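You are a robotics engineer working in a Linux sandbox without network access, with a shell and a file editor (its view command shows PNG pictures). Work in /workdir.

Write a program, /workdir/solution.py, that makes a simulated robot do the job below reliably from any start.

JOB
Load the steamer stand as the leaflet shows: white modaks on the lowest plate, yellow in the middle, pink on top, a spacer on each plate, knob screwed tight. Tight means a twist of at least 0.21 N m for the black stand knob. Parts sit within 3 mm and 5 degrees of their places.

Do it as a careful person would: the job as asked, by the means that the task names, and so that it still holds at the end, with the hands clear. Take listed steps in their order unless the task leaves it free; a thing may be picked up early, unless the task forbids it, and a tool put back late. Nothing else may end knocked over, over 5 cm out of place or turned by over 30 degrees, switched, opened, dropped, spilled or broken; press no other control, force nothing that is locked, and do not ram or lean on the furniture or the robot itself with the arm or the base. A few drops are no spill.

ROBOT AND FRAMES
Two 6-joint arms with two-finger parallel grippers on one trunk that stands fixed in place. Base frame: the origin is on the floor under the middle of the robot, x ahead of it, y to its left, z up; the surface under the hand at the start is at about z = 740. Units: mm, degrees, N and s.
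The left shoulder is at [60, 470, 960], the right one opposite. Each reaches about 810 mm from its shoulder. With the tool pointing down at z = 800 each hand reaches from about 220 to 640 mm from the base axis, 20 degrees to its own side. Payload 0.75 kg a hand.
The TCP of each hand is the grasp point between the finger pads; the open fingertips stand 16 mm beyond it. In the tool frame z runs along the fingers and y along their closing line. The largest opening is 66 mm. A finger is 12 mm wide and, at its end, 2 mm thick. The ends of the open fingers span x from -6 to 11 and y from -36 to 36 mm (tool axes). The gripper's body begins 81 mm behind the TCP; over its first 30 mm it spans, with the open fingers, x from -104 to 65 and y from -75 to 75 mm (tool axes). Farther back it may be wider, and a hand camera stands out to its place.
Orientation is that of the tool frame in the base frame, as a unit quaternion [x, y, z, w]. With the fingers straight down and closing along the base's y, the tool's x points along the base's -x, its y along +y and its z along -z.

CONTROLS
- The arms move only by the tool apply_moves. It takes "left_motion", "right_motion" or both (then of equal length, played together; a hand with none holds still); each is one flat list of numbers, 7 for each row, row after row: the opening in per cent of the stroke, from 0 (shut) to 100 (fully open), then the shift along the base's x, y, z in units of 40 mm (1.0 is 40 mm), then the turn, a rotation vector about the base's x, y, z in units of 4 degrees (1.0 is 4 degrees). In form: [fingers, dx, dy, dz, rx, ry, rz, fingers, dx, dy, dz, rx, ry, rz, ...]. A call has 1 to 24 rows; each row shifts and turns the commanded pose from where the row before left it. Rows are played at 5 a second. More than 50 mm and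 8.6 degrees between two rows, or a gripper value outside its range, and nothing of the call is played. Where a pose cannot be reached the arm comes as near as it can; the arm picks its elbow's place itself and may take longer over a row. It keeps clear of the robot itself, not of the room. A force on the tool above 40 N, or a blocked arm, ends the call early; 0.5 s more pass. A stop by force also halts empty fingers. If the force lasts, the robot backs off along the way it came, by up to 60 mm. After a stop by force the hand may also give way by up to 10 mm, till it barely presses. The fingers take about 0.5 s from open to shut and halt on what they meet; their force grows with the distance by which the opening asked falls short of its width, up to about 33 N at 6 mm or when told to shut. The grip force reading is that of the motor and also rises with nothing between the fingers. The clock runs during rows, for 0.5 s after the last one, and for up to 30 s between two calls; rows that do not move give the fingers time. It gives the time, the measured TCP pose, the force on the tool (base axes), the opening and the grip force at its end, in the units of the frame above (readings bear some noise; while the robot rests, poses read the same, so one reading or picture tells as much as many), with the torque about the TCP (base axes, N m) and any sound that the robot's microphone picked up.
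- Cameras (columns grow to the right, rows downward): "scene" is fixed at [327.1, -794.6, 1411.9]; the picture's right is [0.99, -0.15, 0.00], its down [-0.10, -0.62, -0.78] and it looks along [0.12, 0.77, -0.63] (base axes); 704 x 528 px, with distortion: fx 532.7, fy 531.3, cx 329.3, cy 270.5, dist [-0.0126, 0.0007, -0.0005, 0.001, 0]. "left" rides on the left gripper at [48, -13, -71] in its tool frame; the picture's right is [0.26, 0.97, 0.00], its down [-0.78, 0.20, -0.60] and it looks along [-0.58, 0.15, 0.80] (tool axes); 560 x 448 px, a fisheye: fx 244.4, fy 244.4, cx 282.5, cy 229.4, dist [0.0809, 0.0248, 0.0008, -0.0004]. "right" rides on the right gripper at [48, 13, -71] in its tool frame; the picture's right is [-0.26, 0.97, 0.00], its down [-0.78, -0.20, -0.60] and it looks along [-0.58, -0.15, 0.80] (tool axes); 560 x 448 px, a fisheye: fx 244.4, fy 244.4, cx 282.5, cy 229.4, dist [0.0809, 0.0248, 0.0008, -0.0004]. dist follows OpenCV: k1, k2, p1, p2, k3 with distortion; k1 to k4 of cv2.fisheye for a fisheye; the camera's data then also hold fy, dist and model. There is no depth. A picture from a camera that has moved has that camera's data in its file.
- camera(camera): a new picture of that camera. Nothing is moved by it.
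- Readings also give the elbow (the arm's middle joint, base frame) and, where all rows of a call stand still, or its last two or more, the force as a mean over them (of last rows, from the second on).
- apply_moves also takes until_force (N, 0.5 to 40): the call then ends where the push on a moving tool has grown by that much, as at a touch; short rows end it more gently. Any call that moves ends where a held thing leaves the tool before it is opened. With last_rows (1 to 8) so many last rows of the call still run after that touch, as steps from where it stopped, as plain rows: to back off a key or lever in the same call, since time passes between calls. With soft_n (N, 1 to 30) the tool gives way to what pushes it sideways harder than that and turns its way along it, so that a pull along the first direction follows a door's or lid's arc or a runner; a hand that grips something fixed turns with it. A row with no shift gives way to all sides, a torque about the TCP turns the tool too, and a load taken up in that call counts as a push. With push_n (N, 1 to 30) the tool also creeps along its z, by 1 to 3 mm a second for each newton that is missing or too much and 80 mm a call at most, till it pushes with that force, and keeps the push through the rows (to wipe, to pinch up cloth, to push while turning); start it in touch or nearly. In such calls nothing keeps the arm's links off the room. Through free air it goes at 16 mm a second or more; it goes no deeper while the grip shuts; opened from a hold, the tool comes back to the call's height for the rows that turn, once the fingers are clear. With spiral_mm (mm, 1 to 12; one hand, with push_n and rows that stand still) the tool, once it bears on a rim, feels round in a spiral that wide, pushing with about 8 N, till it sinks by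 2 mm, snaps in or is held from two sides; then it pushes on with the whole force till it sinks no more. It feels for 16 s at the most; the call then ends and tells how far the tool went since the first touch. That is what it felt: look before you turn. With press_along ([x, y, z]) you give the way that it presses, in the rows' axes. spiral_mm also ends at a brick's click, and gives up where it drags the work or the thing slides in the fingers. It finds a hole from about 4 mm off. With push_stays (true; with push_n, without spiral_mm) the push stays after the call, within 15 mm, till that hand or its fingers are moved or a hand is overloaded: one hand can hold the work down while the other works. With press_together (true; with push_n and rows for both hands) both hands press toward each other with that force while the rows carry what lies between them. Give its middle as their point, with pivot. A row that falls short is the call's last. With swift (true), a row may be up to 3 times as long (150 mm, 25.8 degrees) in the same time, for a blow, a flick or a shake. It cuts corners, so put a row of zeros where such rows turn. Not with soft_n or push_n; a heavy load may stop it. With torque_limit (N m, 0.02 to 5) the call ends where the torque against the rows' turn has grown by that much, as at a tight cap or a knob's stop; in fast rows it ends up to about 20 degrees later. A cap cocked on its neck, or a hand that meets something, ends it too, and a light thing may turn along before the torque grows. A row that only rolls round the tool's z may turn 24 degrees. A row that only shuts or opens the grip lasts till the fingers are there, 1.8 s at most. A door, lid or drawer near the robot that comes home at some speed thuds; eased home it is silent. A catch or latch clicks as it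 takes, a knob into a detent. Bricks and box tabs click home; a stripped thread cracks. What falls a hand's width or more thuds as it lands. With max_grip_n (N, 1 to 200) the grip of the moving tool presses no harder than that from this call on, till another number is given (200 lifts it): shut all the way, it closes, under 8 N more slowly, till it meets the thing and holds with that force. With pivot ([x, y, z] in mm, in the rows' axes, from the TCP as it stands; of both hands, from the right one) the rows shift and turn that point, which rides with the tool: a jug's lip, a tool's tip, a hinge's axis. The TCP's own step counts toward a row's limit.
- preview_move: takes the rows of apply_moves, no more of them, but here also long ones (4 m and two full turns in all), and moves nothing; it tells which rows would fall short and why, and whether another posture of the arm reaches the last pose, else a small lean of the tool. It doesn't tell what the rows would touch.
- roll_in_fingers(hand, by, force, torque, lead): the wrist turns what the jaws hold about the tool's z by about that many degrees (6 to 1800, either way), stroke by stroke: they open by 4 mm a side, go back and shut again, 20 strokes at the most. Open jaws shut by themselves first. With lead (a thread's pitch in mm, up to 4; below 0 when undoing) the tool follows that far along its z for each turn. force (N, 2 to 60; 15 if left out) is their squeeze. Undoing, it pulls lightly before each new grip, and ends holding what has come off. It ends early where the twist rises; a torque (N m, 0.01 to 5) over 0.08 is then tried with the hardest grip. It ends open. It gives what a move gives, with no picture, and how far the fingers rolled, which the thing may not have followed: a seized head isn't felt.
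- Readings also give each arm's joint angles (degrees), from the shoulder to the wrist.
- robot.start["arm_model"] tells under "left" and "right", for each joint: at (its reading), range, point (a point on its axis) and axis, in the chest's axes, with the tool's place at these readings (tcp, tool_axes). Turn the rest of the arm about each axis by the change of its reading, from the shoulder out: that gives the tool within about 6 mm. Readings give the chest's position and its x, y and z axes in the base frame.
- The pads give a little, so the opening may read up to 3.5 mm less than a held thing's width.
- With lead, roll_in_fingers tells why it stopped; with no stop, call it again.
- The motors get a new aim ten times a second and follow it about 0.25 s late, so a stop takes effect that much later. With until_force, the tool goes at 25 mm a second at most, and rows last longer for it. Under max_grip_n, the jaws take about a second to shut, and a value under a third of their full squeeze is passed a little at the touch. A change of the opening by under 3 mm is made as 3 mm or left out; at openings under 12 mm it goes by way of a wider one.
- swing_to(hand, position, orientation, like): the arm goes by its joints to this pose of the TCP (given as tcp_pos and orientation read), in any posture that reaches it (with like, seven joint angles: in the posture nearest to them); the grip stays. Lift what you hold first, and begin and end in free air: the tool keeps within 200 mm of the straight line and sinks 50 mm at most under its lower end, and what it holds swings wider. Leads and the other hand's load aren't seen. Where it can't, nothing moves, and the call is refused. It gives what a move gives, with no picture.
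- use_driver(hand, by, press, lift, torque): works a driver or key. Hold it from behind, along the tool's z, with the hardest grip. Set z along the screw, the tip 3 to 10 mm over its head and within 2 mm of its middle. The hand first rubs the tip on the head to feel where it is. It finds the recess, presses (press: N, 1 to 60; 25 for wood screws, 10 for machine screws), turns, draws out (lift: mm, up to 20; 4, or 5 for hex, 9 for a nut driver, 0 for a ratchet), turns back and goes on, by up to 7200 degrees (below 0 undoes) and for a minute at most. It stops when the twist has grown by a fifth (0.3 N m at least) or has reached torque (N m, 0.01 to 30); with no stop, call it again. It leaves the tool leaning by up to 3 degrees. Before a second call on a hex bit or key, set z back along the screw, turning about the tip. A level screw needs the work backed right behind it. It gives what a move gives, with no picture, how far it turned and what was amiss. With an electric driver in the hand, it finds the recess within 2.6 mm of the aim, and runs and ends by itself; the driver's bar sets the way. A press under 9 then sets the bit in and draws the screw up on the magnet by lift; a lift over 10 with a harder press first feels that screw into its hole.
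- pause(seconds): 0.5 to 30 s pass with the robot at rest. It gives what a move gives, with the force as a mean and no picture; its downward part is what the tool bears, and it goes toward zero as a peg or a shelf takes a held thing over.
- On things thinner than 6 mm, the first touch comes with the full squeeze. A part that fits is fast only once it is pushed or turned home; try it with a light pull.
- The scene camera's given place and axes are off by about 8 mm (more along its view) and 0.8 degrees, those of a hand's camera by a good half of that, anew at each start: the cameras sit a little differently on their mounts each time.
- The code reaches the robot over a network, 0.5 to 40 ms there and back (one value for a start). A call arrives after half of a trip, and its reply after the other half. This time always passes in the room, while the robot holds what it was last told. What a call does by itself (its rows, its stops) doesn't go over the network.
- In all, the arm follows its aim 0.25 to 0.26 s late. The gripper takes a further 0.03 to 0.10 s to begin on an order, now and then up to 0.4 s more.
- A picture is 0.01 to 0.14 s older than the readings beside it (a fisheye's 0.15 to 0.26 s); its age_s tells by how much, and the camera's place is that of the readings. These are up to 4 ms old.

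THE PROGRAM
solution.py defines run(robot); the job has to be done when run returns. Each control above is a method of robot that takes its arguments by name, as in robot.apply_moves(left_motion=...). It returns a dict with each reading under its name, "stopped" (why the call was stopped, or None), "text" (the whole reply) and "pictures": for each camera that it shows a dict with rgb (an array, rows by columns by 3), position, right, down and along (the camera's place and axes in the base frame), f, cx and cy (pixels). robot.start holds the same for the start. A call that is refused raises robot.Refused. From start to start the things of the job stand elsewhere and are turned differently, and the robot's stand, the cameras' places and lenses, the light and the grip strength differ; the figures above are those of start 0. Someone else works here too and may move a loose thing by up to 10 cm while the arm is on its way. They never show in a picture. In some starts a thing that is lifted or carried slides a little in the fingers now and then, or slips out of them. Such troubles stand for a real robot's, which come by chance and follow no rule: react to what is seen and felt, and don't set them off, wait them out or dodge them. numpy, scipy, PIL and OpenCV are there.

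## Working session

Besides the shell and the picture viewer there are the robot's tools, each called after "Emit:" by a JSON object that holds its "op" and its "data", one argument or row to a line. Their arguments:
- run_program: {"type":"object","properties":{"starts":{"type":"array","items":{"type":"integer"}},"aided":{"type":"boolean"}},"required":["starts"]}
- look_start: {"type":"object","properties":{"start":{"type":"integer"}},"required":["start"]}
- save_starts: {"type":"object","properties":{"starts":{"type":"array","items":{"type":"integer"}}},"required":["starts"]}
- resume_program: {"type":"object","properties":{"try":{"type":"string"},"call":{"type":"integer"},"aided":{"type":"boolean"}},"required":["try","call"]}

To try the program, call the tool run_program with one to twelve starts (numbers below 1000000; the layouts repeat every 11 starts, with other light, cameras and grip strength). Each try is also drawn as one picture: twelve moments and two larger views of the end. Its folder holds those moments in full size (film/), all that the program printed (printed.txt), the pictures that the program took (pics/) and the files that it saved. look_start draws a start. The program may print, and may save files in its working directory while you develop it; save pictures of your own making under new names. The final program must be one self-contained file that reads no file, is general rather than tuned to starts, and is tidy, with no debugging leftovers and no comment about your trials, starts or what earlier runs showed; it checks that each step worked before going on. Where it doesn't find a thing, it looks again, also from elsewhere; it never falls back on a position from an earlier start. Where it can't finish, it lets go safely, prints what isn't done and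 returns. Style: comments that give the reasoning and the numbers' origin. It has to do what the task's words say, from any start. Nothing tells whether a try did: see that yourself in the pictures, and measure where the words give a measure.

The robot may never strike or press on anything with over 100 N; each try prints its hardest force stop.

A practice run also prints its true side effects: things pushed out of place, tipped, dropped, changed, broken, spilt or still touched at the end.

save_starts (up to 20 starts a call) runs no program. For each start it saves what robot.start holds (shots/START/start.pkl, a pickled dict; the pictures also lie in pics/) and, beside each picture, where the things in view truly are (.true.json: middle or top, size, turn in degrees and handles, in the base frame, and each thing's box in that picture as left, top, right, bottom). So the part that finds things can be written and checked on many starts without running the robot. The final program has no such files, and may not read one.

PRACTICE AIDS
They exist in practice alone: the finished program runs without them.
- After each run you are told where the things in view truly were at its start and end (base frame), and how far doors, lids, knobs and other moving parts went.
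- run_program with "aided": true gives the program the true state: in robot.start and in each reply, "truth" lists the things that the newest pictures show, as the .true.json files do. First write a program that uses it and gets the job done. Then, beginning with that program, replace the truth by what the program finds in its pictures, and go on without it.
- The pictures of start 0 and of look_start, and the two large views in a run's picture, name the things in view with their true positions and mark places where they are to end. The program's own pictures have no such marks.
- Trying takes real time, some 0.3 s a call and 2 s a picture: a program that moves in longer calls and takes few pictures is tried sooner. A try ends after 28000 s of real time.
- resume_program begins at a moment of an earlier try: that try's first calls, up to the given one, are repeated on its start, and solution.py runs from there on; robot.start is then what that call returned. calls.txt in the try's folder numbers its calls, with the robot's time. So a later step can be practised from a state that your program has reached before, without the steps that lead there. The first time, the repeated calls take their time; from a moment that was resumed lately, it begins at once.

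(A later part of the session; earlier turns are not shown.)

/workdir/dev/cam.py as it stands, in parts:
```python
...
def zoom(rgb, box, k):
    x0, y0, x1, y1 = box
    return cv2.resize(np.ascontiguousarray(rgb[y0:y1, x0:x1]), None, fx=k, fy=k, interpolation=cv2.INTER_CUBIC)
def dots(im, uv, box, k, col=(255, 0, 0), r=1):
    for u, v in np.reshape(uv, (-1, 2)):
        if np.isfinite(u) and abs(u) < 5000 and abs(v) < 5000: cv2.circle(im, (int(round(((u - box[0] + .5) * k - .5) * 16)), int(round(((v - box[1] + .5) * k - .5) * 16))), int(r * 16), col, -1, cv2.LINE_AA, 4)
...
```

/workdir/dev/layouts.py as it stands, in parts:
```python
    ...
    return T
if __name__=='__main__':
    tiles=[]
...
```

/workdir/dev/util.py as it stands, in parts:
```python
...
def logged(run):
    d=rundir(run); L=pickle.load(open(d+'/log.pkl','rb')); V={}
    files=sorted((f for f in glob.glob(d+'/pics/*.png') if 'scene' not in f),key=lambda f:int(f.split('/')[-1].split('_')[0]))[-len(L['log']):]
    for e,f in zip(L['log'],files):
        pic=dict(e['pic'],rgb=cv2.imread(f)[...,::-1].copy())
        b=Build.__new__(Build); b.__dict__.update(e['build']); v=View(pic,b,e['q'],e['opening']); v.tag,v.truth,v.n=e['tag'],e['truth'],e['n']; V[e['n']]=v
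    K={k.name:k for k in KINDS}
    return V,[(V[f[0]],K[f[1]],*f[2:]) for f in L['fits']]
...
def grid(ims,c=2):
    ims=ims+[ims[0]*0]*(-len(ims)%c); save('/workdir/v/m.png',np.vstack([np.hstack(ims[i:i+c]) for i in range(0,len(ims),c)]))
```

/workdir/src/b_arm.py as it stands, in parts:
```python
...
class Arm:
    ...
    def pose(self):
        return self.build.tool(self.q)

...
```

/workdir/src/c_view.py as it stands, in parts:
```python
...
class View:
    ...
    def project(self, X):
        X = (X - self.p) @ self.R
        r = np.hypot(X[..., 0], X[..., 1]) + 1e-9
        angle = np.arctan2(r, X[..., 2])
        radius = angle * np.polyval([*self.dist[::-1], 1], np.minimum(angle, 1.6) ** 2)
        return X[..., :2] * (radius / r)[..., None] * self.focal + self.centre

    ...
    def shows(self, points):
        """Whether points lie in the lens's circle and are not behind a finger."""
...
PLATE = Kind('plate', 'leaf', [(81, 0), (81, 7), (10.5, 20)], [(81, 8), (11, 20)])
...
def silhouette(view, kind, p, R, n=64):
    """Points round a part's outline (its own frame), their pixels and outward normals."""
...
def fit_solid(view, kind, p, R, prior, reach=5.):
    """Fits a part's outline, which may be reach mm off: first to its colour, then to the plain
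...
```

```bash
cd /workdir; sed -n '/CHECKPOINT 1/,/CHECKPOINT 2/p;/CHECKPOINT 3/,/CHECKPOINT 4/p' runs/014_start1/trace.txt | cut -c1-190
```

```text
[56 150s] CHECKPOINT 1
[56 150s] bring_stand
[56 150s] take left plate [458.4  69.3 740. ] h-71 t52
[59 165s]    sight<take plate [459.3  70.  739.9] lean 0.1 d [ 0.9  0.7 -0.1 -0.1  0.  -0.1] holes 18 | est-true [ 0.7  0.1 -0.1] tilt 0
[61 170s]    settle True 1 [ 0.1 -0.5 -0.7  0.1  0.  -0. ]
[62 170s]    sight<take plate [459.7  70.1 739.8] lean 0.1 d [ 0.5  0.1 -0.1  0.1 -0.1  0.3] holes 11 | est-true [ 1.2  0.2 -0.2] tilt 0
[63 172s]    shut 20.9 23.7 q [ -35.   45.   99. -111.   29.  134.]
[65 175s]    check_hold<take plate [458.2  70.9 785.2] lean 0.1 d [ 0.1 -0.2  0.1 -0.3 -0.1 -0.5] holes 10 hold [17.2  0.1 16.7] | est-true [ 0.7 -0.   0.2] tilt 0
[65 175s] set_aside left  
[68 182s]    sink 6.0: 4.6 F [2.6, -0.6, -3.3]
[71 185s]    sight<set_down plate [478.6 101.8 740.3] lean 0.1 d [ 0.1 -0.4 -0.  -0.3 -0.4 -0.3] holes 18 | est-true [ 1.2 -0.2  0.3] tilt 0
[75 197s]    sight<bring_stand stand [ 579.  -137.9  741.2] lean 0.1 d [ 0.3 -1.4  1.2  0.   0.   0.5] seen 0.69 share 0.86 fill 0.99 | est-true [ 0.1 -1.1  1.2] tilt 0
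[78 204s]    shut 7.6 23.6 q [  23.   46.   86.   84.   29. -112.]
[84 222s]    sight<bring_stand stand [312.7  -7.6 739.6] lean 0.1 d [ 0.6 -0.9 -0.4  0.   0.   0.7] seen 0.67 share 0.65 fill 0.96 | est-true [ 3.1 -3.3 -0.4] tilt 0
[85 227s] CHECKPOINT 2
[116 288s] CHECKPOINT 3
[116 288s] thread spacer
[116 288s] locate_rod h-90 t52
[118 292s]    rod -1.83 at -17
[120 294s]    rod -1.05 at 2
[122 296s]    rod -0.55 at 21
[122 296s]  -> locate_rod [310.3  -3.4 740. ]
[122 296s] take left spacer [464.2 221.4 740. ] h15 t52
[126 305s]    sight<take spacer [464.6 222.  740.4] lean 0.1 d [ 0.4  0.5  0.4 -0.1 -0.1 -1.3] seen 1.00 share 0.78 fill 1.00 | est-true [-0.6 -1.   0.4] tilt 0
[128 309s]    settle True 1 [ 0.6 -0.5  0.2  0.1  0.2  0.1]
[129 309s]    sight<take spacer [466. 222. 740.] lean 0.2 d [ 1.4  0.  -0.4 -0.1 -0.1  0.3] seen 1.00 share 0.87 fill 1.00 | est-true [ 0.8 -1.  -0. ] tilt 0
[132 314s]    settle True 3 [ 0.1  0.2 -0.1  0.2  0.2  0.8]
[133 314s]    sight<take spacer [466.4 222.  740. ] lean 0.4 d [ 0.4  0.1  0.  -0.  -0.1  0.7] seen 1.00 share 0.94 fill 1.00 | est-true [ 1.2 -0.9 -0. ] tilt 0
[134 316s]    shut 20.1 23.6 q [ -48.   40.  111.   90.   45. -144.]
[136 318s]    check_hold<take spacer [465.4 221.7 787.7] lean 0.5 d [-0.4 -0.2  0.1 -0.2 -0.1  0. ] seen 0.86 share 0.64 fill 1.00 hold [17.4 -0.1 16.5] | est-true [ 1.2 -0.3  0.7] tilt 0
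[139 326s]    check_hold<thread spacer [311.6  -3.4 964. ] lean 0.8 d [ 0.   0.  -0.1 -1.1 -0.3 -0.2] seen 0.84 share 0.76 fill 1.00 hold [17.5 -0.  16.5] | est-true [ 0.9 -2.   0. ] tilt 1
[147 338s]    settle True 7 [-0.3 -0.  -0.3  0.  -0.4 -0.4]
[148 340s]    sink 9.0: 4.6 F [-0.5, 1.6, -0.2]
[149 343s]    sink 9.0: 4.8 F [0.8, -1.6, -0.8]
[150 347s]    sink -20.5: -20.7 F [-1.0, -0.2, -2.1]
[151 347s]    check_hold<thread spacer [310.2  -6.7 955.1] lean 0.9 d [-0.  -0.2 -0.1  0.   0.3  0.2] seen 0.86 share 0.78 fill 1.00 hold [17.4 -0.  16.7] | est-true [ 1.5 -2.3  0.1] tilt 1
[154 352s]    settle True 2 [-0.   0.4  0.1  0.2  0.1 -0.2]
[155 354s]    sink 9.0: 4.7 F [1.7, -1.4, -0.6]
[156 357s]    sink 9.0: 3.9 F [1.1, -2.0, -0.2]
[157 361s]    sink -20.2: -21.1 F [1.9, -2.8, -1.9]
[158 361s]    check_hold<thread spacer [310.7  -7.4 956. ] lean 1.5 d [ 0.  -0.1 -0.   0.3 -0.2  0. ] seen 0.84 share 0.85 fill 1.00 hold [17.4  0.  16.8] | est-true [ 1. -2.  1.] tilt 1
[166 373s]    settle True 7 [-0.2  0.1  0.1  0.   0.3 -0.4]
[167 375s]    sink 9.0: 4.3 F [-0.4, -0.5, -0.5]
[168 378s]    sink 9.0: 1.6 F [-3.1, 0.8, -0.1]
[169 382s]    sink -17.5: -18.6 F [-0.5, 1.1, -2.1]
[170 382s]    check_hold<thread spacer [310.3  -5.9 956.2] lean 2.2 d [ 0.1 -0.2  0.  -0.9 -0.1  0.1] seen 0.84 share 0.83 fill 1.00 hold [17.2  0.1 17. ] | est-true [ 1.7 -2.6  0.2] tilt 1
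[174 388s]    settle True 3 [-0.  -0.3 -0.6 -0.1 -0.2 -0.1]
[175 390s]    sink 9.0: 4.6 F [-1.2, -0.1, -0.7]
[176 393s]    sink 9.0: 2.1 F [-0.8, -0.7, -0.9]
[177 396s]    sink -17.5: -19.5 F [2.1, -2.7, 1.0]
[177 396s] TROUBLE the spacer does not go on the rod
[178 396s] recover
[179 398s]    shut 20.1 24.4 q [-51.  15. 101. -60.  35.  78.]
[185 412s]    sink 2.4: 0.7 F [-0.8, 1.6, 2.0]
[188 416s]    sight<set_down spacer [463.  222.2 740.2] lean 0.2 d [-2.8 -0.9 -0.5 -0.6 -0.2  0.4] seen 1.00 share 0.69 fill 1.00 | est-true [-1.2 -1.8  0.2] tilt 0
[188 416s] search left
[197 437s] thread spacer
[197 437s] locate_rod h-90 t52
[199 442s]    rod 0.70 at -17
[201 444s]    rod 0.42 at 3
[203 447s]    rod -0.34 at 22
[203 447s]  -> locate_rod [310.6  -4.9 740. ]
[203 447s] take left spacer [463.9 223.6 740. ] h15 t52
[207 455s]    sight<take spacer [464.5 222.4 740.5] lean 0.1 d [ 0.6 -1.2  0.5 -0.  -0.1 -0. ] seen 1.00 share 0.77 fill 1.00 | est-true [ 0.3 -1.6  0.5] tilt 0
[209 460s]    settle True 1 [ 0.4 -0.1 -0.5  0.  -0.2  0.3]
[210 460s]    sight<take spacer [465.1 222.8 739.5] lean 0.2 d [ 0.6  0.4 -1.1 -0.1 -0.1  0.6] seen 1.00 share 0.87 fill 1.00 | est-true [ 0.9 -1.2 -0.5] tilt 0
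[211 462s]    shut 20.1 24.4 q [ -48.   40.  111.   89.   45. -143.]
[213 465s]    check_hold<take spacer [464.6 224.4 786.8] lean 0.6 d [ 0.1 -0.1  0.3 -0.1 -0.3  0.1] seen 0.83 share 0.79 fill 1.00 hold [17.7 -0.1 18.1] | est-true [ 1.4 -0.5 -0.2] tilt 0
[216 472s]    check_hold<thread spacer [311.7  -3.8 963.1] lean 0.4 d [ 0.1  0.4 -0.  -0.6 -0.2 -0.1] seen 0.84 share 0.72 fill 1.00 hold [18.  -0.  17.8] | est-true [ 1.  -1.5  0.1] tilt 1
[225 486s]    settle True 8 [ 0.1  0.1  0.3 -0.   0.   0.2]
[226 488s]    sink 9.0: 7.1 F [1.6, -1.7, -0.5]
[227 491s]    sink 9.0: 9.2 F [1.4, -2.3, -1.7]
[229 494s]    check_hold<thread spacer [310.9  -6.  881.9] lean 1.6 d [ 0.1 -0.2  0.1 -1.4 -0.3 -0.1] seen 0.84 share 0.78 fill 1.00 hold [17.8  0.1 17.9] | est-true [ 1.2 -1.6  0.9] tilt 1
[234 504s]    sight<thread spacer [310.4  -5.7 790. ] lean 0.5 d [-0.5  0.7 -0.9 -0.1  0.2  0. ] seen 1.00 share 0.48 fill 0.87 | est-true [ 0.8 -1.4  0. ] tilt 0
[234 504s] CHECKPOINT 4
```

```bash
cd /workdir; cat > dev/t25.py <<'E'
from util import *
def crop(v,kind,p,R,f,w=85,size=400):
    c=v.project(p+R@kind.middle).astype(int); c=np.clip(c,w,[560-w,448-w]); box=(c[0]-w,c[1]-w,c[0]+w,c[1]+w); k=size/(2*w)
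    im=zoom(v.rgb.astype(np.uint8),box,k)[:size,:size].copy()
    for (p,R),col in (((p,R),(255,0,0)),)+(((f.pose(),(0,255,255)),) if f else ()):
        X=silhouette(v,kind,p,R)[0]@R.T+p; dots(im,v.project(X[v.shows(X)]),box,k,col,1.2)
    cv2.putText(im,f'{v.n}'+(f' s{f.share:.2f} f{f.fill:.2f}' if f else ''),(4,16),0,.55,(255,255,0)); return im
if __name__=='__main__':
    ims=[]
    for spec in sys.argv[1:]:
        run,ns=spec.split(':'); V,F=logged(run); ns=[int(n) for n in ns.split(',')]
        for v,kind,p,R,prior,reach,tag in F:
            if v.n in ns and kind is not PLATE: ims.append(crop(v,kind,p,R,fit_solid(v,kind,p,R,prior,reach)))
    grid(ims,4)
E
grep -h "NO FIT" runs/014_start[15]/trace.txt | cut -c1-150; cd dev; python3 t25.py 014_start0:145,148,151,155,160,164 014_start1:245,294 014_start5:164,201,256,286
```

```text
[245 526s]    check_hold<take white modak NO FIT [ 656.7 -309.4  791.2] | est-true [-0.6  1.3  1.2] tilt 0
[294 616s]    sight<take white modak NO FIT [ 441.9 -315.7  743.7] | est-true [ 0.6  0.4 -0.3] tilt 0
[313 650s]    sight<take white modak NO FIT [ 442.8 -315.5  743.5] | est-true [ 1.5  0.6 -0.5] tilt 0
[333 685s]    sight<take white modak NO FIT [ 442.6 -315.9  743.1] | est-true [ 1.3  0.2 -0.9] tilt 0
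[164 357s]    check_hold<take white modak NO FIT [ 696.5 -274.2  788. ] | est-true [-5.3 -1.5 -2. ] tilt 1
[201 426s]    check_hold<fill white modak NO FIT [348.   16.3 777.5] | est-true [ 1.8 -0.8 -1.5] tilt 1
[256 529s]    check_hold<take white modak NO FIT [ 493.7 -175.7  788.6] | est-true [-2.3 -0.1 -0.4] tilt 0
[286 582s]    check_hold<take white modak NO FIT [ 491.7 -178.6  789.2] | est-true [-3.3 -0.   0.2] tilt 0
[314 633s]    check_hold<take white modak NO FIT [ 493.1 -178.7  789.1] | est-true [-2.9 -1.1 -0.9] tilt 0
```

View /workdir/v/m.png

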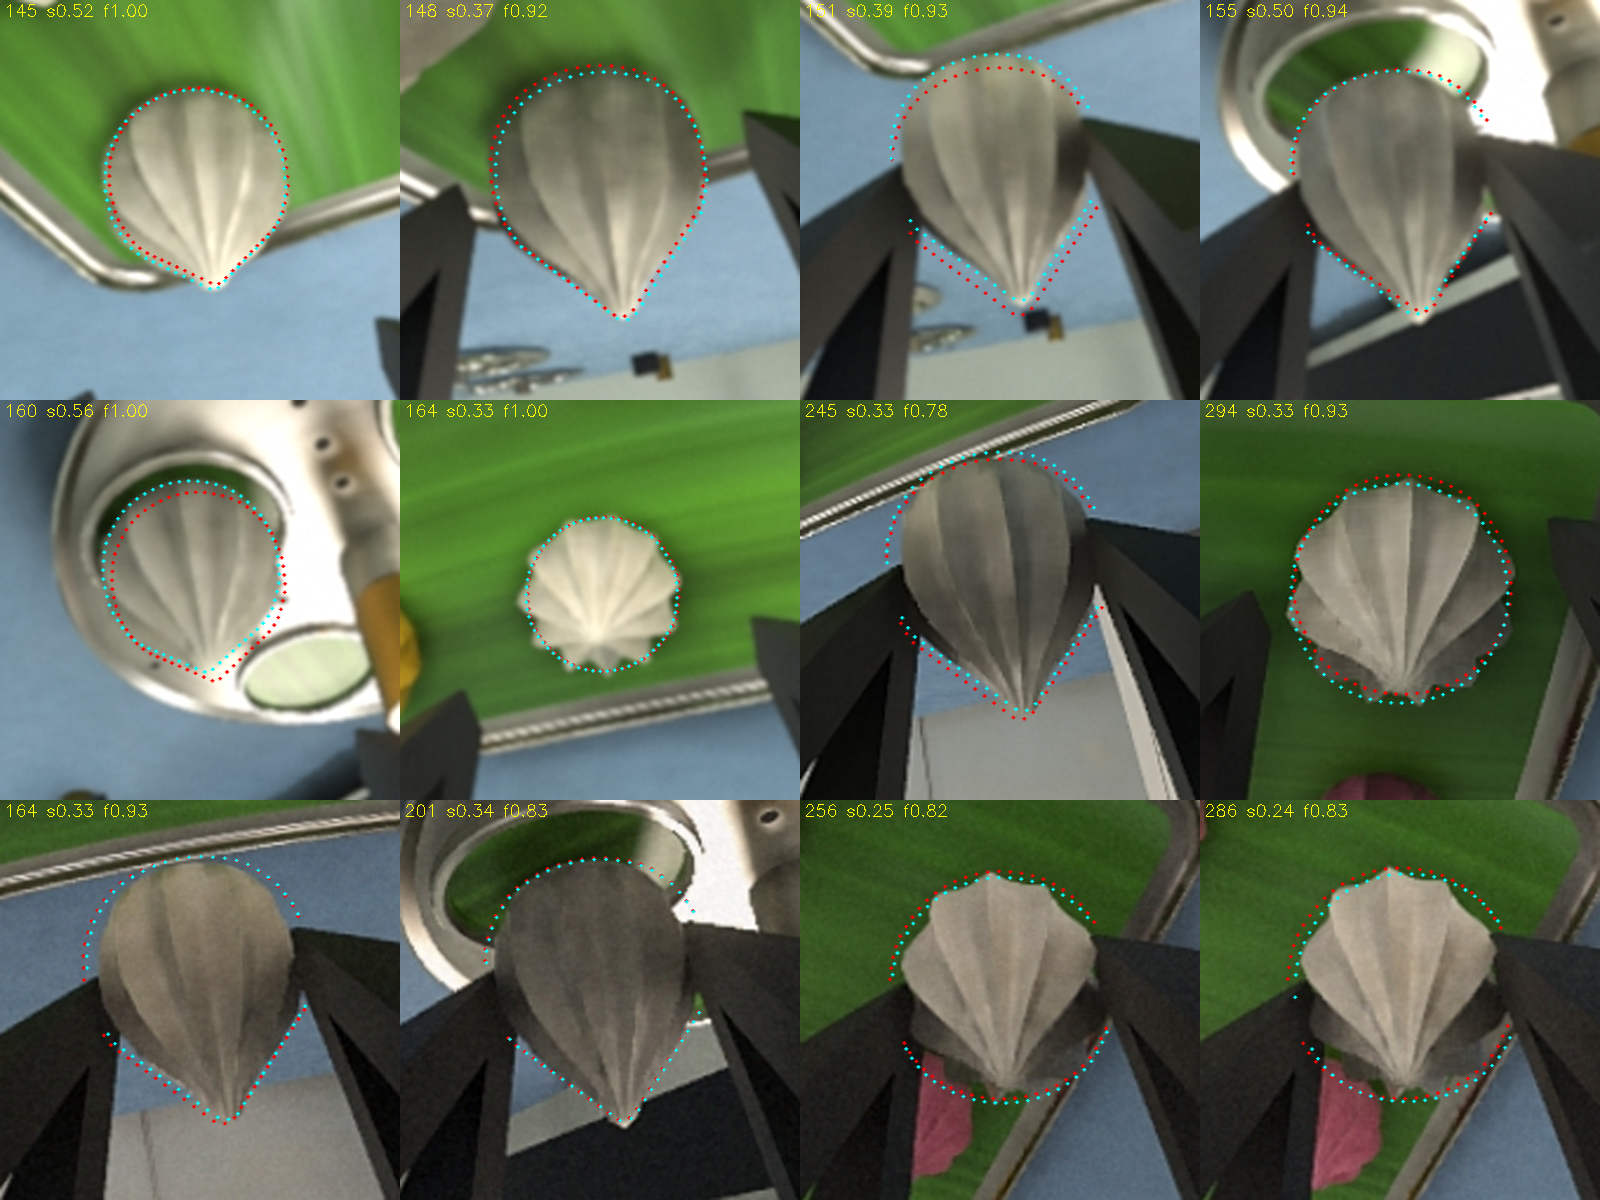

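```bash
cd /workdir; ls; ls src dev; wc -l src/*.py dev/*.py; cat build.sh; cat src/a_geom.py src/b_arm.py
```

```text
build.sh
dev
pics
runs
shots
solution.py
src
start0
v
dev:
arm0.py
ba.pkl
box1.py
cal1.py
cal1.txt
cal2.py
cal6.pkl
cal8.pkl
calx0.pkl
calx6.pkl
calx8.pkl
cam.py
e1.py
e2.py
e3.py
e4.py
e5.py
e6.py
e7.py
e8.py
e9.py
ev.pkl
geo1.py
grip1.py
jlib.py
kin.py
layouts.py
lib.py
mkstate.py
mont.py
plate0.py
sag1.py
sag2.py
sag3.py
st9.py
t1.py
t10.py
t11.py
t12.py
t13.py
t14.py
t15.py
t16.py
t17.py
t18.py
t19.py
t2.py
t20.py
t21.py
t22.py
t23.py
t24.py
t25.py
t3.py
t4.py
t5.py
t6.py
t7.py
t8.py
t9.py
util.py
xlib.py
xp.py
z_dev.py

src:
a_geom.py
b_arm.py
c_view.py
d_survey.py
e_plan.py
f_room.py
g_job.py
   202 src/a_geom.py
   158 src/b_arm.py
   397 src/c_view.py
    94 src/d_survey.py
   118 src/e_plan.py
   158 src/f_room.py
   343 src/g_job.py
    31 dev/arm0.py
     5 dev/box1.py
    23 dev/cal1.py
    39 dev/cal2.py
    42 dev/cam.py
    29 dev/e1.py
    32 dev/e2.py
    15 dev/e3.py
    38 dev/e4.py
    43 dev/e5.py
    19 dev/e6.py
    37 dev/e7.py
    63 dev/e8.py
    20 dev/e9.py
    37 dev/geo1.py
    19 dev/grip1.py
    19 dev/jlib.py
    45 dev/kin.py
    20 dev/layouts.py
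  1470 dev/lib.py
    33 dev/mkstate.py
    19 dev/mont.py
    53 dev/plate0.py
    22 dev/sag1.py
     7 dev/sag2.py
    36 dev/sag3.py
     1 dev/st9.py
    24 dev/t1.py
    39 dev/t10.py
    15 dev/t11.py
    63 dev/t12.py
    20 dev/t13.py
    14 dev/t14.py
    19 dev/t15.py
     8 dev/t16.py
     8 dev/t17.py
    30 dev/t18.py
    10 dev/t19.py
    42 dev/t2.py
    15 dev/t20.py
    34 dev/t21.py
    27 dev/t22.py
    11 dev/t23.py
     6 dev/t24.py
    14 dev/t25.py
     9 dev/t3.py
    22 dev/t4.py
    37 dev/t5.py
    20 dev/t6.py
     9 dev/t7.py
    43 dev/t8.py
    10 dev/t9.py
    37 dev/util.py
    37 dev/xlib.py
   100 dev/xp.py
    90 dev/z_dev.py
  4500 total
#!/bin/bash
# usage: build.sh [extra files]  -> solution.py from the library parts plus the extras
cd /workdir; cat src/[a-y]_*.py > dev/lib.py; cat dev/lib.py "$@" > solution.py; python3 -c "import ast;ast.parse(open('solution.py').read())"
import functools
import heapq
import itertools

import cv2
import numpy as np
from scipy.linalg import block_diag
from scipy.ndimage import map_coordinates
from scipy.spatial.transform import Rotation

DEG = np.pi / 180
UP = np.array([0., 0., 1.])
TABLE = 740.


class Trouble(Exception):
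    """A step that cannot be finished; the text says why."""


# ---------------------------------------------------------------- geometry

def rx(a):
    c, s = np.cos(a * DEG), np.sin(a * DEG)
    return np.array([[1, 0, 0], [0, c, -s], [0, s, c]])


def ry(a):
    c, s = np.cos(a * DEG), np.sin(a * DEG)
    return np.array([[c, 0, s], [0, 1, 0], [-s, 0, c]])


def rz(a):
    c, s = np.cos(a * DEG), np.sin(a * DEG)
    return np.array([[c, -s, 0], [s, c, 0], [0, 0, 1]])


def turn(vector):
    """The matrix of a rotation vector in degrees."""
    return cv2.Rodrigues(np.asarray(vector, float) * DEG)[0]


def rotvec(R):
    return Rotation.from_matrix(R).as_rotvec(degrees=True)


def skew(v):
    return np.array([[0, -v[2], v[1]], [v[2], 0, -v[0]], [-v[1], v[0], 0]])


def norm(v):
    return np.linalg.norm(v, axis=-1)


def unit(v):
    return v / np.maximum(norm(v), 1e-9)[..., None]


def wrap(angle, period=360.):
    return (angle + period / 2) % period - period / 2


def bearing(v):
    return np.arctan2(v[1], v[0]) / DEG


def toward(heading):
    return rz(heading)[:, 0]


def lean(R):
    """How far a thing's axis is off the vertical, in degrees."""
    return np.arccos(np.clip(R[2, 2], -1, 1)) / DEG


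def at_height(p, z):
    return np.array([p[0], p[1], z], float)


def pointing(heading, tilt, roll=0.):
    """Tool orientation: fingers down, their tips swung out by tilt toward heading."""
    return rz(heading) @ ry(180 - tilt) @ rz(roll)


def ring(radius, z, n):
    a = np.arange(n) * 2 * np.pi / n
    return np.column_stack([radius * np.cos(a), radius * np.sin(a), np.full(n, float(z))])


# -------------------------------------------------------------- kinematics
# Link lengths and ranges are those of robot.start["arm_model"]. The left arm's
# first, fourth and sixth joints count the other way round.

SHOULDER = {'left': np.array([60., 470., 960.]), 'right': np.array([60., -470., 960.])}
JOINT_SIGN = {'left': np.array([-1, 1, 1, -1, 1, -1.]), 'right': np.ones(6)}
UPPER_ARM, FOREARM, HAND = np.array([59.55, 0., 300.]), 300., 199.8
WRIST_TO_TOOL = np.array([[0, 0, 1], [0, 1, 0], [-1, 0, 0.]])
JOINT_LOW = np.array([-175, -104, 2, -175, -105, -175.])
JOINT_HIGH = np.array([175, 70, 178, 175, 126, 175.])


def chain(side, q):
    """TCP, tool axes, and a point and the axis of each joint, for an ideal arm."""
    R1 = rz(q[0])
    R2 = R1 @ ry(q[1])
    R3 = R2 @ ry(q[2] - 90)
    R4 = R3 @ rx(q[3])
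    R5 = R4 @ ry(q[4])
    shoulder = SHOULDER[side]
    elbow = shoulder + R2 @ UPPER_ARM
    wrist = elbow + R3[:, 0] * FOREARM
    return (wrist + R5[:, 0] * HAND, R5 @ rx(q[5]) @ WRIST_TO_TOOL,
            np.array([shoulder, shoulder, elbow, wrist, wrist, wrist]),
            np.array([UP, R1[:, 1], R1[:, 1], R3[:, 0], R4[:, 1], R5[:, 0]]))


def jacobian(points, axes, at):
    """Shift of the point at (mm) and turn (degrees) for a degree about each axis."""
    return np.vstack([np.cross(axes, at - points).T * DEG, axes.T])


def ideal_joints(side, p, R):
    """Joint angles of an ideal arm for a tool pose, elbow up and wrist bent down; or None."""
    w = p - R[:, 2] * HAND - SHOULDER[side]
    upper = norm(UPPER_ARM)
    c = (w @ w - upper ** 2 - FOREARM ** 2) / (2 * upper * FOREARM)
    if abs(c) > 1:
        return None
    bend, crank = np.arccos(c), np.arctan2(UPPER_ARM[0], UPPER_ARM[2])
    rise = np.arctan2(FOREARM * np.sin(bend), upper + FOREARM * c)
    q1, q2, q3 = bearing(w), (np.arctan2(norm(w[:2]), w[2]) - rise - crank) / DEG, (bend + crank) / DEG
    M = (rz(q1) @ ry(q2 + q3 - 90)).T @ R @ WRIST_TO_TOOL.T
    return np.array([q1, q2, q3, np.arctan2(M[1, 0], -M[2, 0]) / DEG,
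                     np.arccos(np.clip(M[0, 0], -1, 1)) / DEG, np.arctan2(M[0, 1], M[0, 2]) / DEG])


def read_joints(side, reply):
    """Joint readings come in tenths of a degree; the TCP and elbow readings sharpen them."""
    q = np.array(reply[side + '_joint angles'])[[0, 1, 3, 4, 5, 6]] * JOINT_SIGN[side]
    p, R, points, axes = chain(side, q)
    J = jacobian(points, axes, p)
    read_R = Rotation.from_quat(reply[side + '_orientation']).as_matrix()
    rows = [J[:3] / .1, J[3:] / .05, jacobian(points, axes, points[2])[:3] * [1, 1, 0, 0, 0, 0] / .1,
            np.eye(6) / .035]
    gaps = [(reply[side + '_tcp_pos'] - p) / .1, rotvec(read_R @ R.T) / .05,
            (reply[side + '_elbow'] - points[2]) / .1, np.zeros(6)]
    return q + np.linalg.lstsq(np.vstack(rows), np.concatenate(gaps), rcond=None)[0]


class Build:
    """One arm as it really is: x holds the zero errors of its six joints, the shift and tilt of
    its mount, and the shift and turn of its camera on the hand."""

    # Spread of these errors: the hand lies 2 to 6 degrees and a centimetre or two off its
    # readings, the camera about 5 mm and half a degree off its given place.
    SPREAD = np.array([1.5, 1.5, 2, 3, 3, 3, 10, 10, 8, .4, .4, 4, 4, 4, .5, .5, .5])

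    def __init__(self, side, start):
        self.side = side
        self.x = np.zeros(len(self.SPREAD))
        p, R = chain(side, read_joints(side, start))[:2]
        picture = start['pictures'][side]
        self.lens_p = (picture['position'] - p) @ R
        self.lens_R = R.T @ picture_axes(picture)

    def base(self):
        tilt = turn([*self.x[9:11], 0])
        return SHOULDER[self.side] + self.x[6:9] - tilt @ SHOULDER[self.side], tilt

    def chain(self, q):
        p, R, points, axes = chain(self.side, q + self.x[:6])
        shift, tilt = self.base()
        return tilt @ p + shift, tilt @ R, points @ tilt.T + shift, axes @ tilt.T

    def tool(self, q):
        return self.chain(q)[:2]

    def joints(self, p, R):
        """The readings at which the tool truly has this pose, or None."""
        shift, tilt = self.base()
        q = ideal_joints(self.side, (p - shift) @ tilt, tilt.T @ R)
        return None if q is None else q - self.x[:6]

    def lens(self):
        """The camera's pose in the tool frame."""
        return self.lens_p + self.x[11:14], turn(self.x[14:17]) @ self.lens_R

    def camera(self, q):
        """The camera's pose in the room, and how it shifts and turns with each entry of x."""
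        p, R, points, axes = self.chain(q)
        lens_p, lens_R = self.lens()
        eye = p + R @ lens_p
        J = np.zeros((6, len(self.x)))
        J[:, :6] = jacobian(points, axes, eye)
        J[:3, 6:9] = np.eye(3)
        J[:, 9:11] = jacobian(points[:2], np.eye(3)[:2], eye)
        J[:3, 11:14] = J[3:, 14:17] = R
        return eye, R @ lens_R, J


def picture_axes(picture):
    axes = np.column_stack([picture['right'], picture['down'], picture['along']])
    return Rotation.from_matrix(axes).as_matrix()


# ------------------------------------------------------------ moving an arm

class Arm:
    """Moves one arm to true poses in spite of its soft joints and their friction.

    A joint moves only once its command leads it by the friction's dead band, on top of the sag
    under gravity. So each joint's command leads in the way it has to go, and at the end of a
    move falls back to the middle of the band, where the joint stays put.
    """

    BAND = np.array([.25, .7, .4, .16, .16, .28])      # degrees of lag in a slow move
    SCATTER = np.array([.1, .12, .25, .17, .17, .2])   # how far from its aim a joint then stops
    STROKE = 66.

    def __init__(self, robot, side):
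        self.robot, self.side = robot, side
        self.build = Build(side, robot.start)
        self.grip = 100.
        self.payload = 0.
        # The part in the fingers, its pose in the tool frame, and where and how it was taken.
        self.held = self.hold = self.origin = None
        self.bias = np.zeros(6)
        self.command = None
        self.note(robot.start)

    def note(self, reply):
        self.reply = reply
        self.q = read_joints(self.side, reply)
        self.opening = reply[self.side + '_opening']
        return reply

    def pose(self):
        return self.build.tool(self.q)

    def sag(self, q):
        """Degrees that each joint hangs below its command: lever arms times stiffness."""
        p, _, points, axes = chain(self.side, q)
        elbow, wrist, tip = (np.cross(at - points, -UP) @ axes.T for at in (points[2], points[3], p))
        own = np.array([0, 2.2 * elbow[1, 1] + 1.43 * tip[1, 1], 1.95 * wrist[2, 2],
                        2.4 * tip[3, 3], 2.4 * tip[4, 4], 0])
        return (own + self.payload * np.array([0, 2.2, 3, 8, 8, 0]) * np.diag(tip)) / 1000 - self.bias

    def anchor(self):
        """Rows are steps from a commanded pose that is never reported: set it outright."""
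        self.command = chain(self.side, self.q - self.sag(self.q))[:2]
        self.note(self.robot.swing_to(
            hand=self.side, position=self.command[0].tolist(),
            orientation=Rotation.from_matrix(self.command[1]).as_quat().tolist()))

    def play(self, commands, grips=None, **options):
        """Sends joint commands as rows; gives the reason if the robot stopped them."""
        grips = [self.grip] * len(commands) if grips is None else grips
        for first in range(0, len(commands), 24):
            rows = []
            for q, grip in zip(commands[first:first + 24], grips[first:]):
                p, R = chain(self.side, q)[:2]
                rows += [grip, *((p - self.command[0]) / 40), *(rotvec(R @ self.command[1].T) / 4)]
                self.command = p, R
            reply = self.note(self.robot.apply_moves(
                **{self.side + '_motion': [float(v) for v in rows]}, **options))
            if reply['stopped']:
                self.command = chain(self.side, self.q)[:2]
                return reply['stopped']
        return None

    def follow(self, path, free=True, **options):
        """Leads the joints along a path of readings, one a row. In free air the miss at its end
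        is due to the sag alone, and is learned."""
        start, commands, lead = self.q, [], np.zeros(6)
        for before, q in zip([start, *path], path):
            lead = np.where(np.abs(q - before) > 1e-3, np.sign(q - before), lead)
            commands.append(q - self.sag(q) + lead * self.BAND)
        commands += [commands[-1]] * 2 + [path[-1] - self.sag(path[-1])]
        stopped = self.play(commands, **options)
        if stopped:
            raise Trouble(f'the {self.side} arm was stopped: {stopped}')
        if free:
            self.bias += .3 * np.abs(lead) * np.clip(path[-1] - self.q, -.6, .6)

    def joints(self, p, R):
        q = self.build.joints(p, R)
        if q is None or np.any(q < JOINT_LOW) or np.any(q > JOINT_HIGH):
            raise Trouble(f'the {self.side} arm cannot reach {np.round(p)}')
        return q

    def paced(self, waypoints, speed):
        """Rows along joint waypoints, speeding up and slowing down gently. A row makes at most
        speed mm and a fifth as many degrees, which leaves room for the lead within its limits."""
        waypoints = np.array(waypoints)
        poses = [chain(self.side, q)[:2] for q in waypoints]
        steps = [max(norm(b[0] - a[0]), 5 * norm(rotvec(b[1] @ a[1].T)), 2.5 * np.abs(v - u).max(), 1e-6)
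                 for a, b, u, v in zip(poses, poses[1:], waypoints, waypoints[1:])]
        length = np.r_[0, np.cumsum(steps)]
        n = int(np.ceil(length[-1] / speed)) + (4 if length[-1] > 4 else 0)
        rate = np.minimum(np.minimum(np.arange(1, n + 1), np.arange(n, 0, -1) - .5), 3.5)
        marks = np.cumsum(rate) / rate.sum() * length[-1]
        return list(np.column_stack([np.interp(marks, length, joint) for joint in waypoints.T]))

    def line(self, p, R=None, speed=25., free=True, **options):
        """Moves the TCP in a straight line."""
        p0, R0 = self.pose()
        swing = np.zeros(3) if R is None else rotvec(R @ R0.T)
        n = int(max(norm(p - p0) / 10, norm(swing) / 3)) + 1
        way = [self.joints(p0 + (p - p0) * k / n, turn(swing * k / n) @ R0) for k in range(1, n + 1)]
        self.follow(self.paced([self.q, *way], speed), free, **options)

    def sweep(self, way, speed=30.):
        """Moves by the joints through the waypoints; for free air only."""
        fine = [q for a, b in zip(way, way[1:]) for q in np.linspace(a, b, int(np.abs(b - a).max() / 4) + 2)[1:]]
        self.follow(self.paced([self.q, *fine], speed))

    def miss(self, p, R, point=np.zeros(3)):
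        """How far a point of the tool and the tool's axes are from their places at pose p, R."""
        now_p, now_R = self.pose()
        return np.r_[p + R @ point - now_p - now_R @ point, rotvec(R @ now_R.T)]

    def nudge(self, p, R, tolerance, point=np.zeros(3), free=True):
        """One small step toward a pose. Each joint that moves adds its scatter, so only the
        set of joints moves that promises the least miss."""
        scale = 1 / np.array(tolerance, float)[[0, 0, 1, 2, 2, 3]]
        now_p, now_R, points, axes = self.build.chain(self.q)
        J = jacobian(points, axes, now_p + now_R @ point) * scale[:, None]
        miss, options = self.miss(p, R, point) * scale, []
        for used in itertools.product([0., 1.], repeat=6):
            A = J * used
            step = np.linalg.solve(A.T @ A + .02 * np.eye(6), A.T @ miss)
            options.append((np.sum((miss - A @ step) ** 2) + .5 * np.sum((A * self.SCATTER) ** 2), step))
        step = min(options[1:], key=lambda option: option[0])[1]
        n = int(norm((J @ step / scale)[:3]) / 2) + 1
        self.follow([self.q + step * k / n for k in range(1, n + 1)], free)

    def settle(self, p, R, tolerance=(.7, 1.5, 1., 2.), point=np.zeros(3), tries=8):
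        """Nudges till the miss is within tolerance: mm across, mm in height, degrees of lean,
        degrees about the vertical."""
        for left in range(tries, -1, -1):
            miss = self.miss(p, R, point)
            if np.all(np.array([norm(miss[:2]), abs(miss[2]), norm(miss[3:5]), abs(miss[5])]) < tolerance):
                return True
            if left:
                self.nudge(p, R, tolerance, point)
        return False

    def sink(self, depth):
        """Goes down by the shoulder alone, so that no other joint adds its scatter."""
        p, _, points, axes = self.build.chain(self.q)
        step, n = np.eye(6)[1] * -depth / jacobian(points, axes, p)[2, 1], int(abs(depth) / 1.5) + 1
        self.follow([self.q + step * k / n for k in range(1, n + 1)], False)

    def look(self):
        return View(self.robot.camera(camera=self.side)['pictures'][self.side], self.build, self.q, self.opening)

    def fingers(self, width, rows=4, **options):
        """Opens or shuts to this width in mm while the arm rests."""
        self.grip = float(np.clip(100 * width / self.STROKE, 0, 100))
        self.play([self.q - self.sag(self.q)] * rows, **options)
        return self.opening
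```

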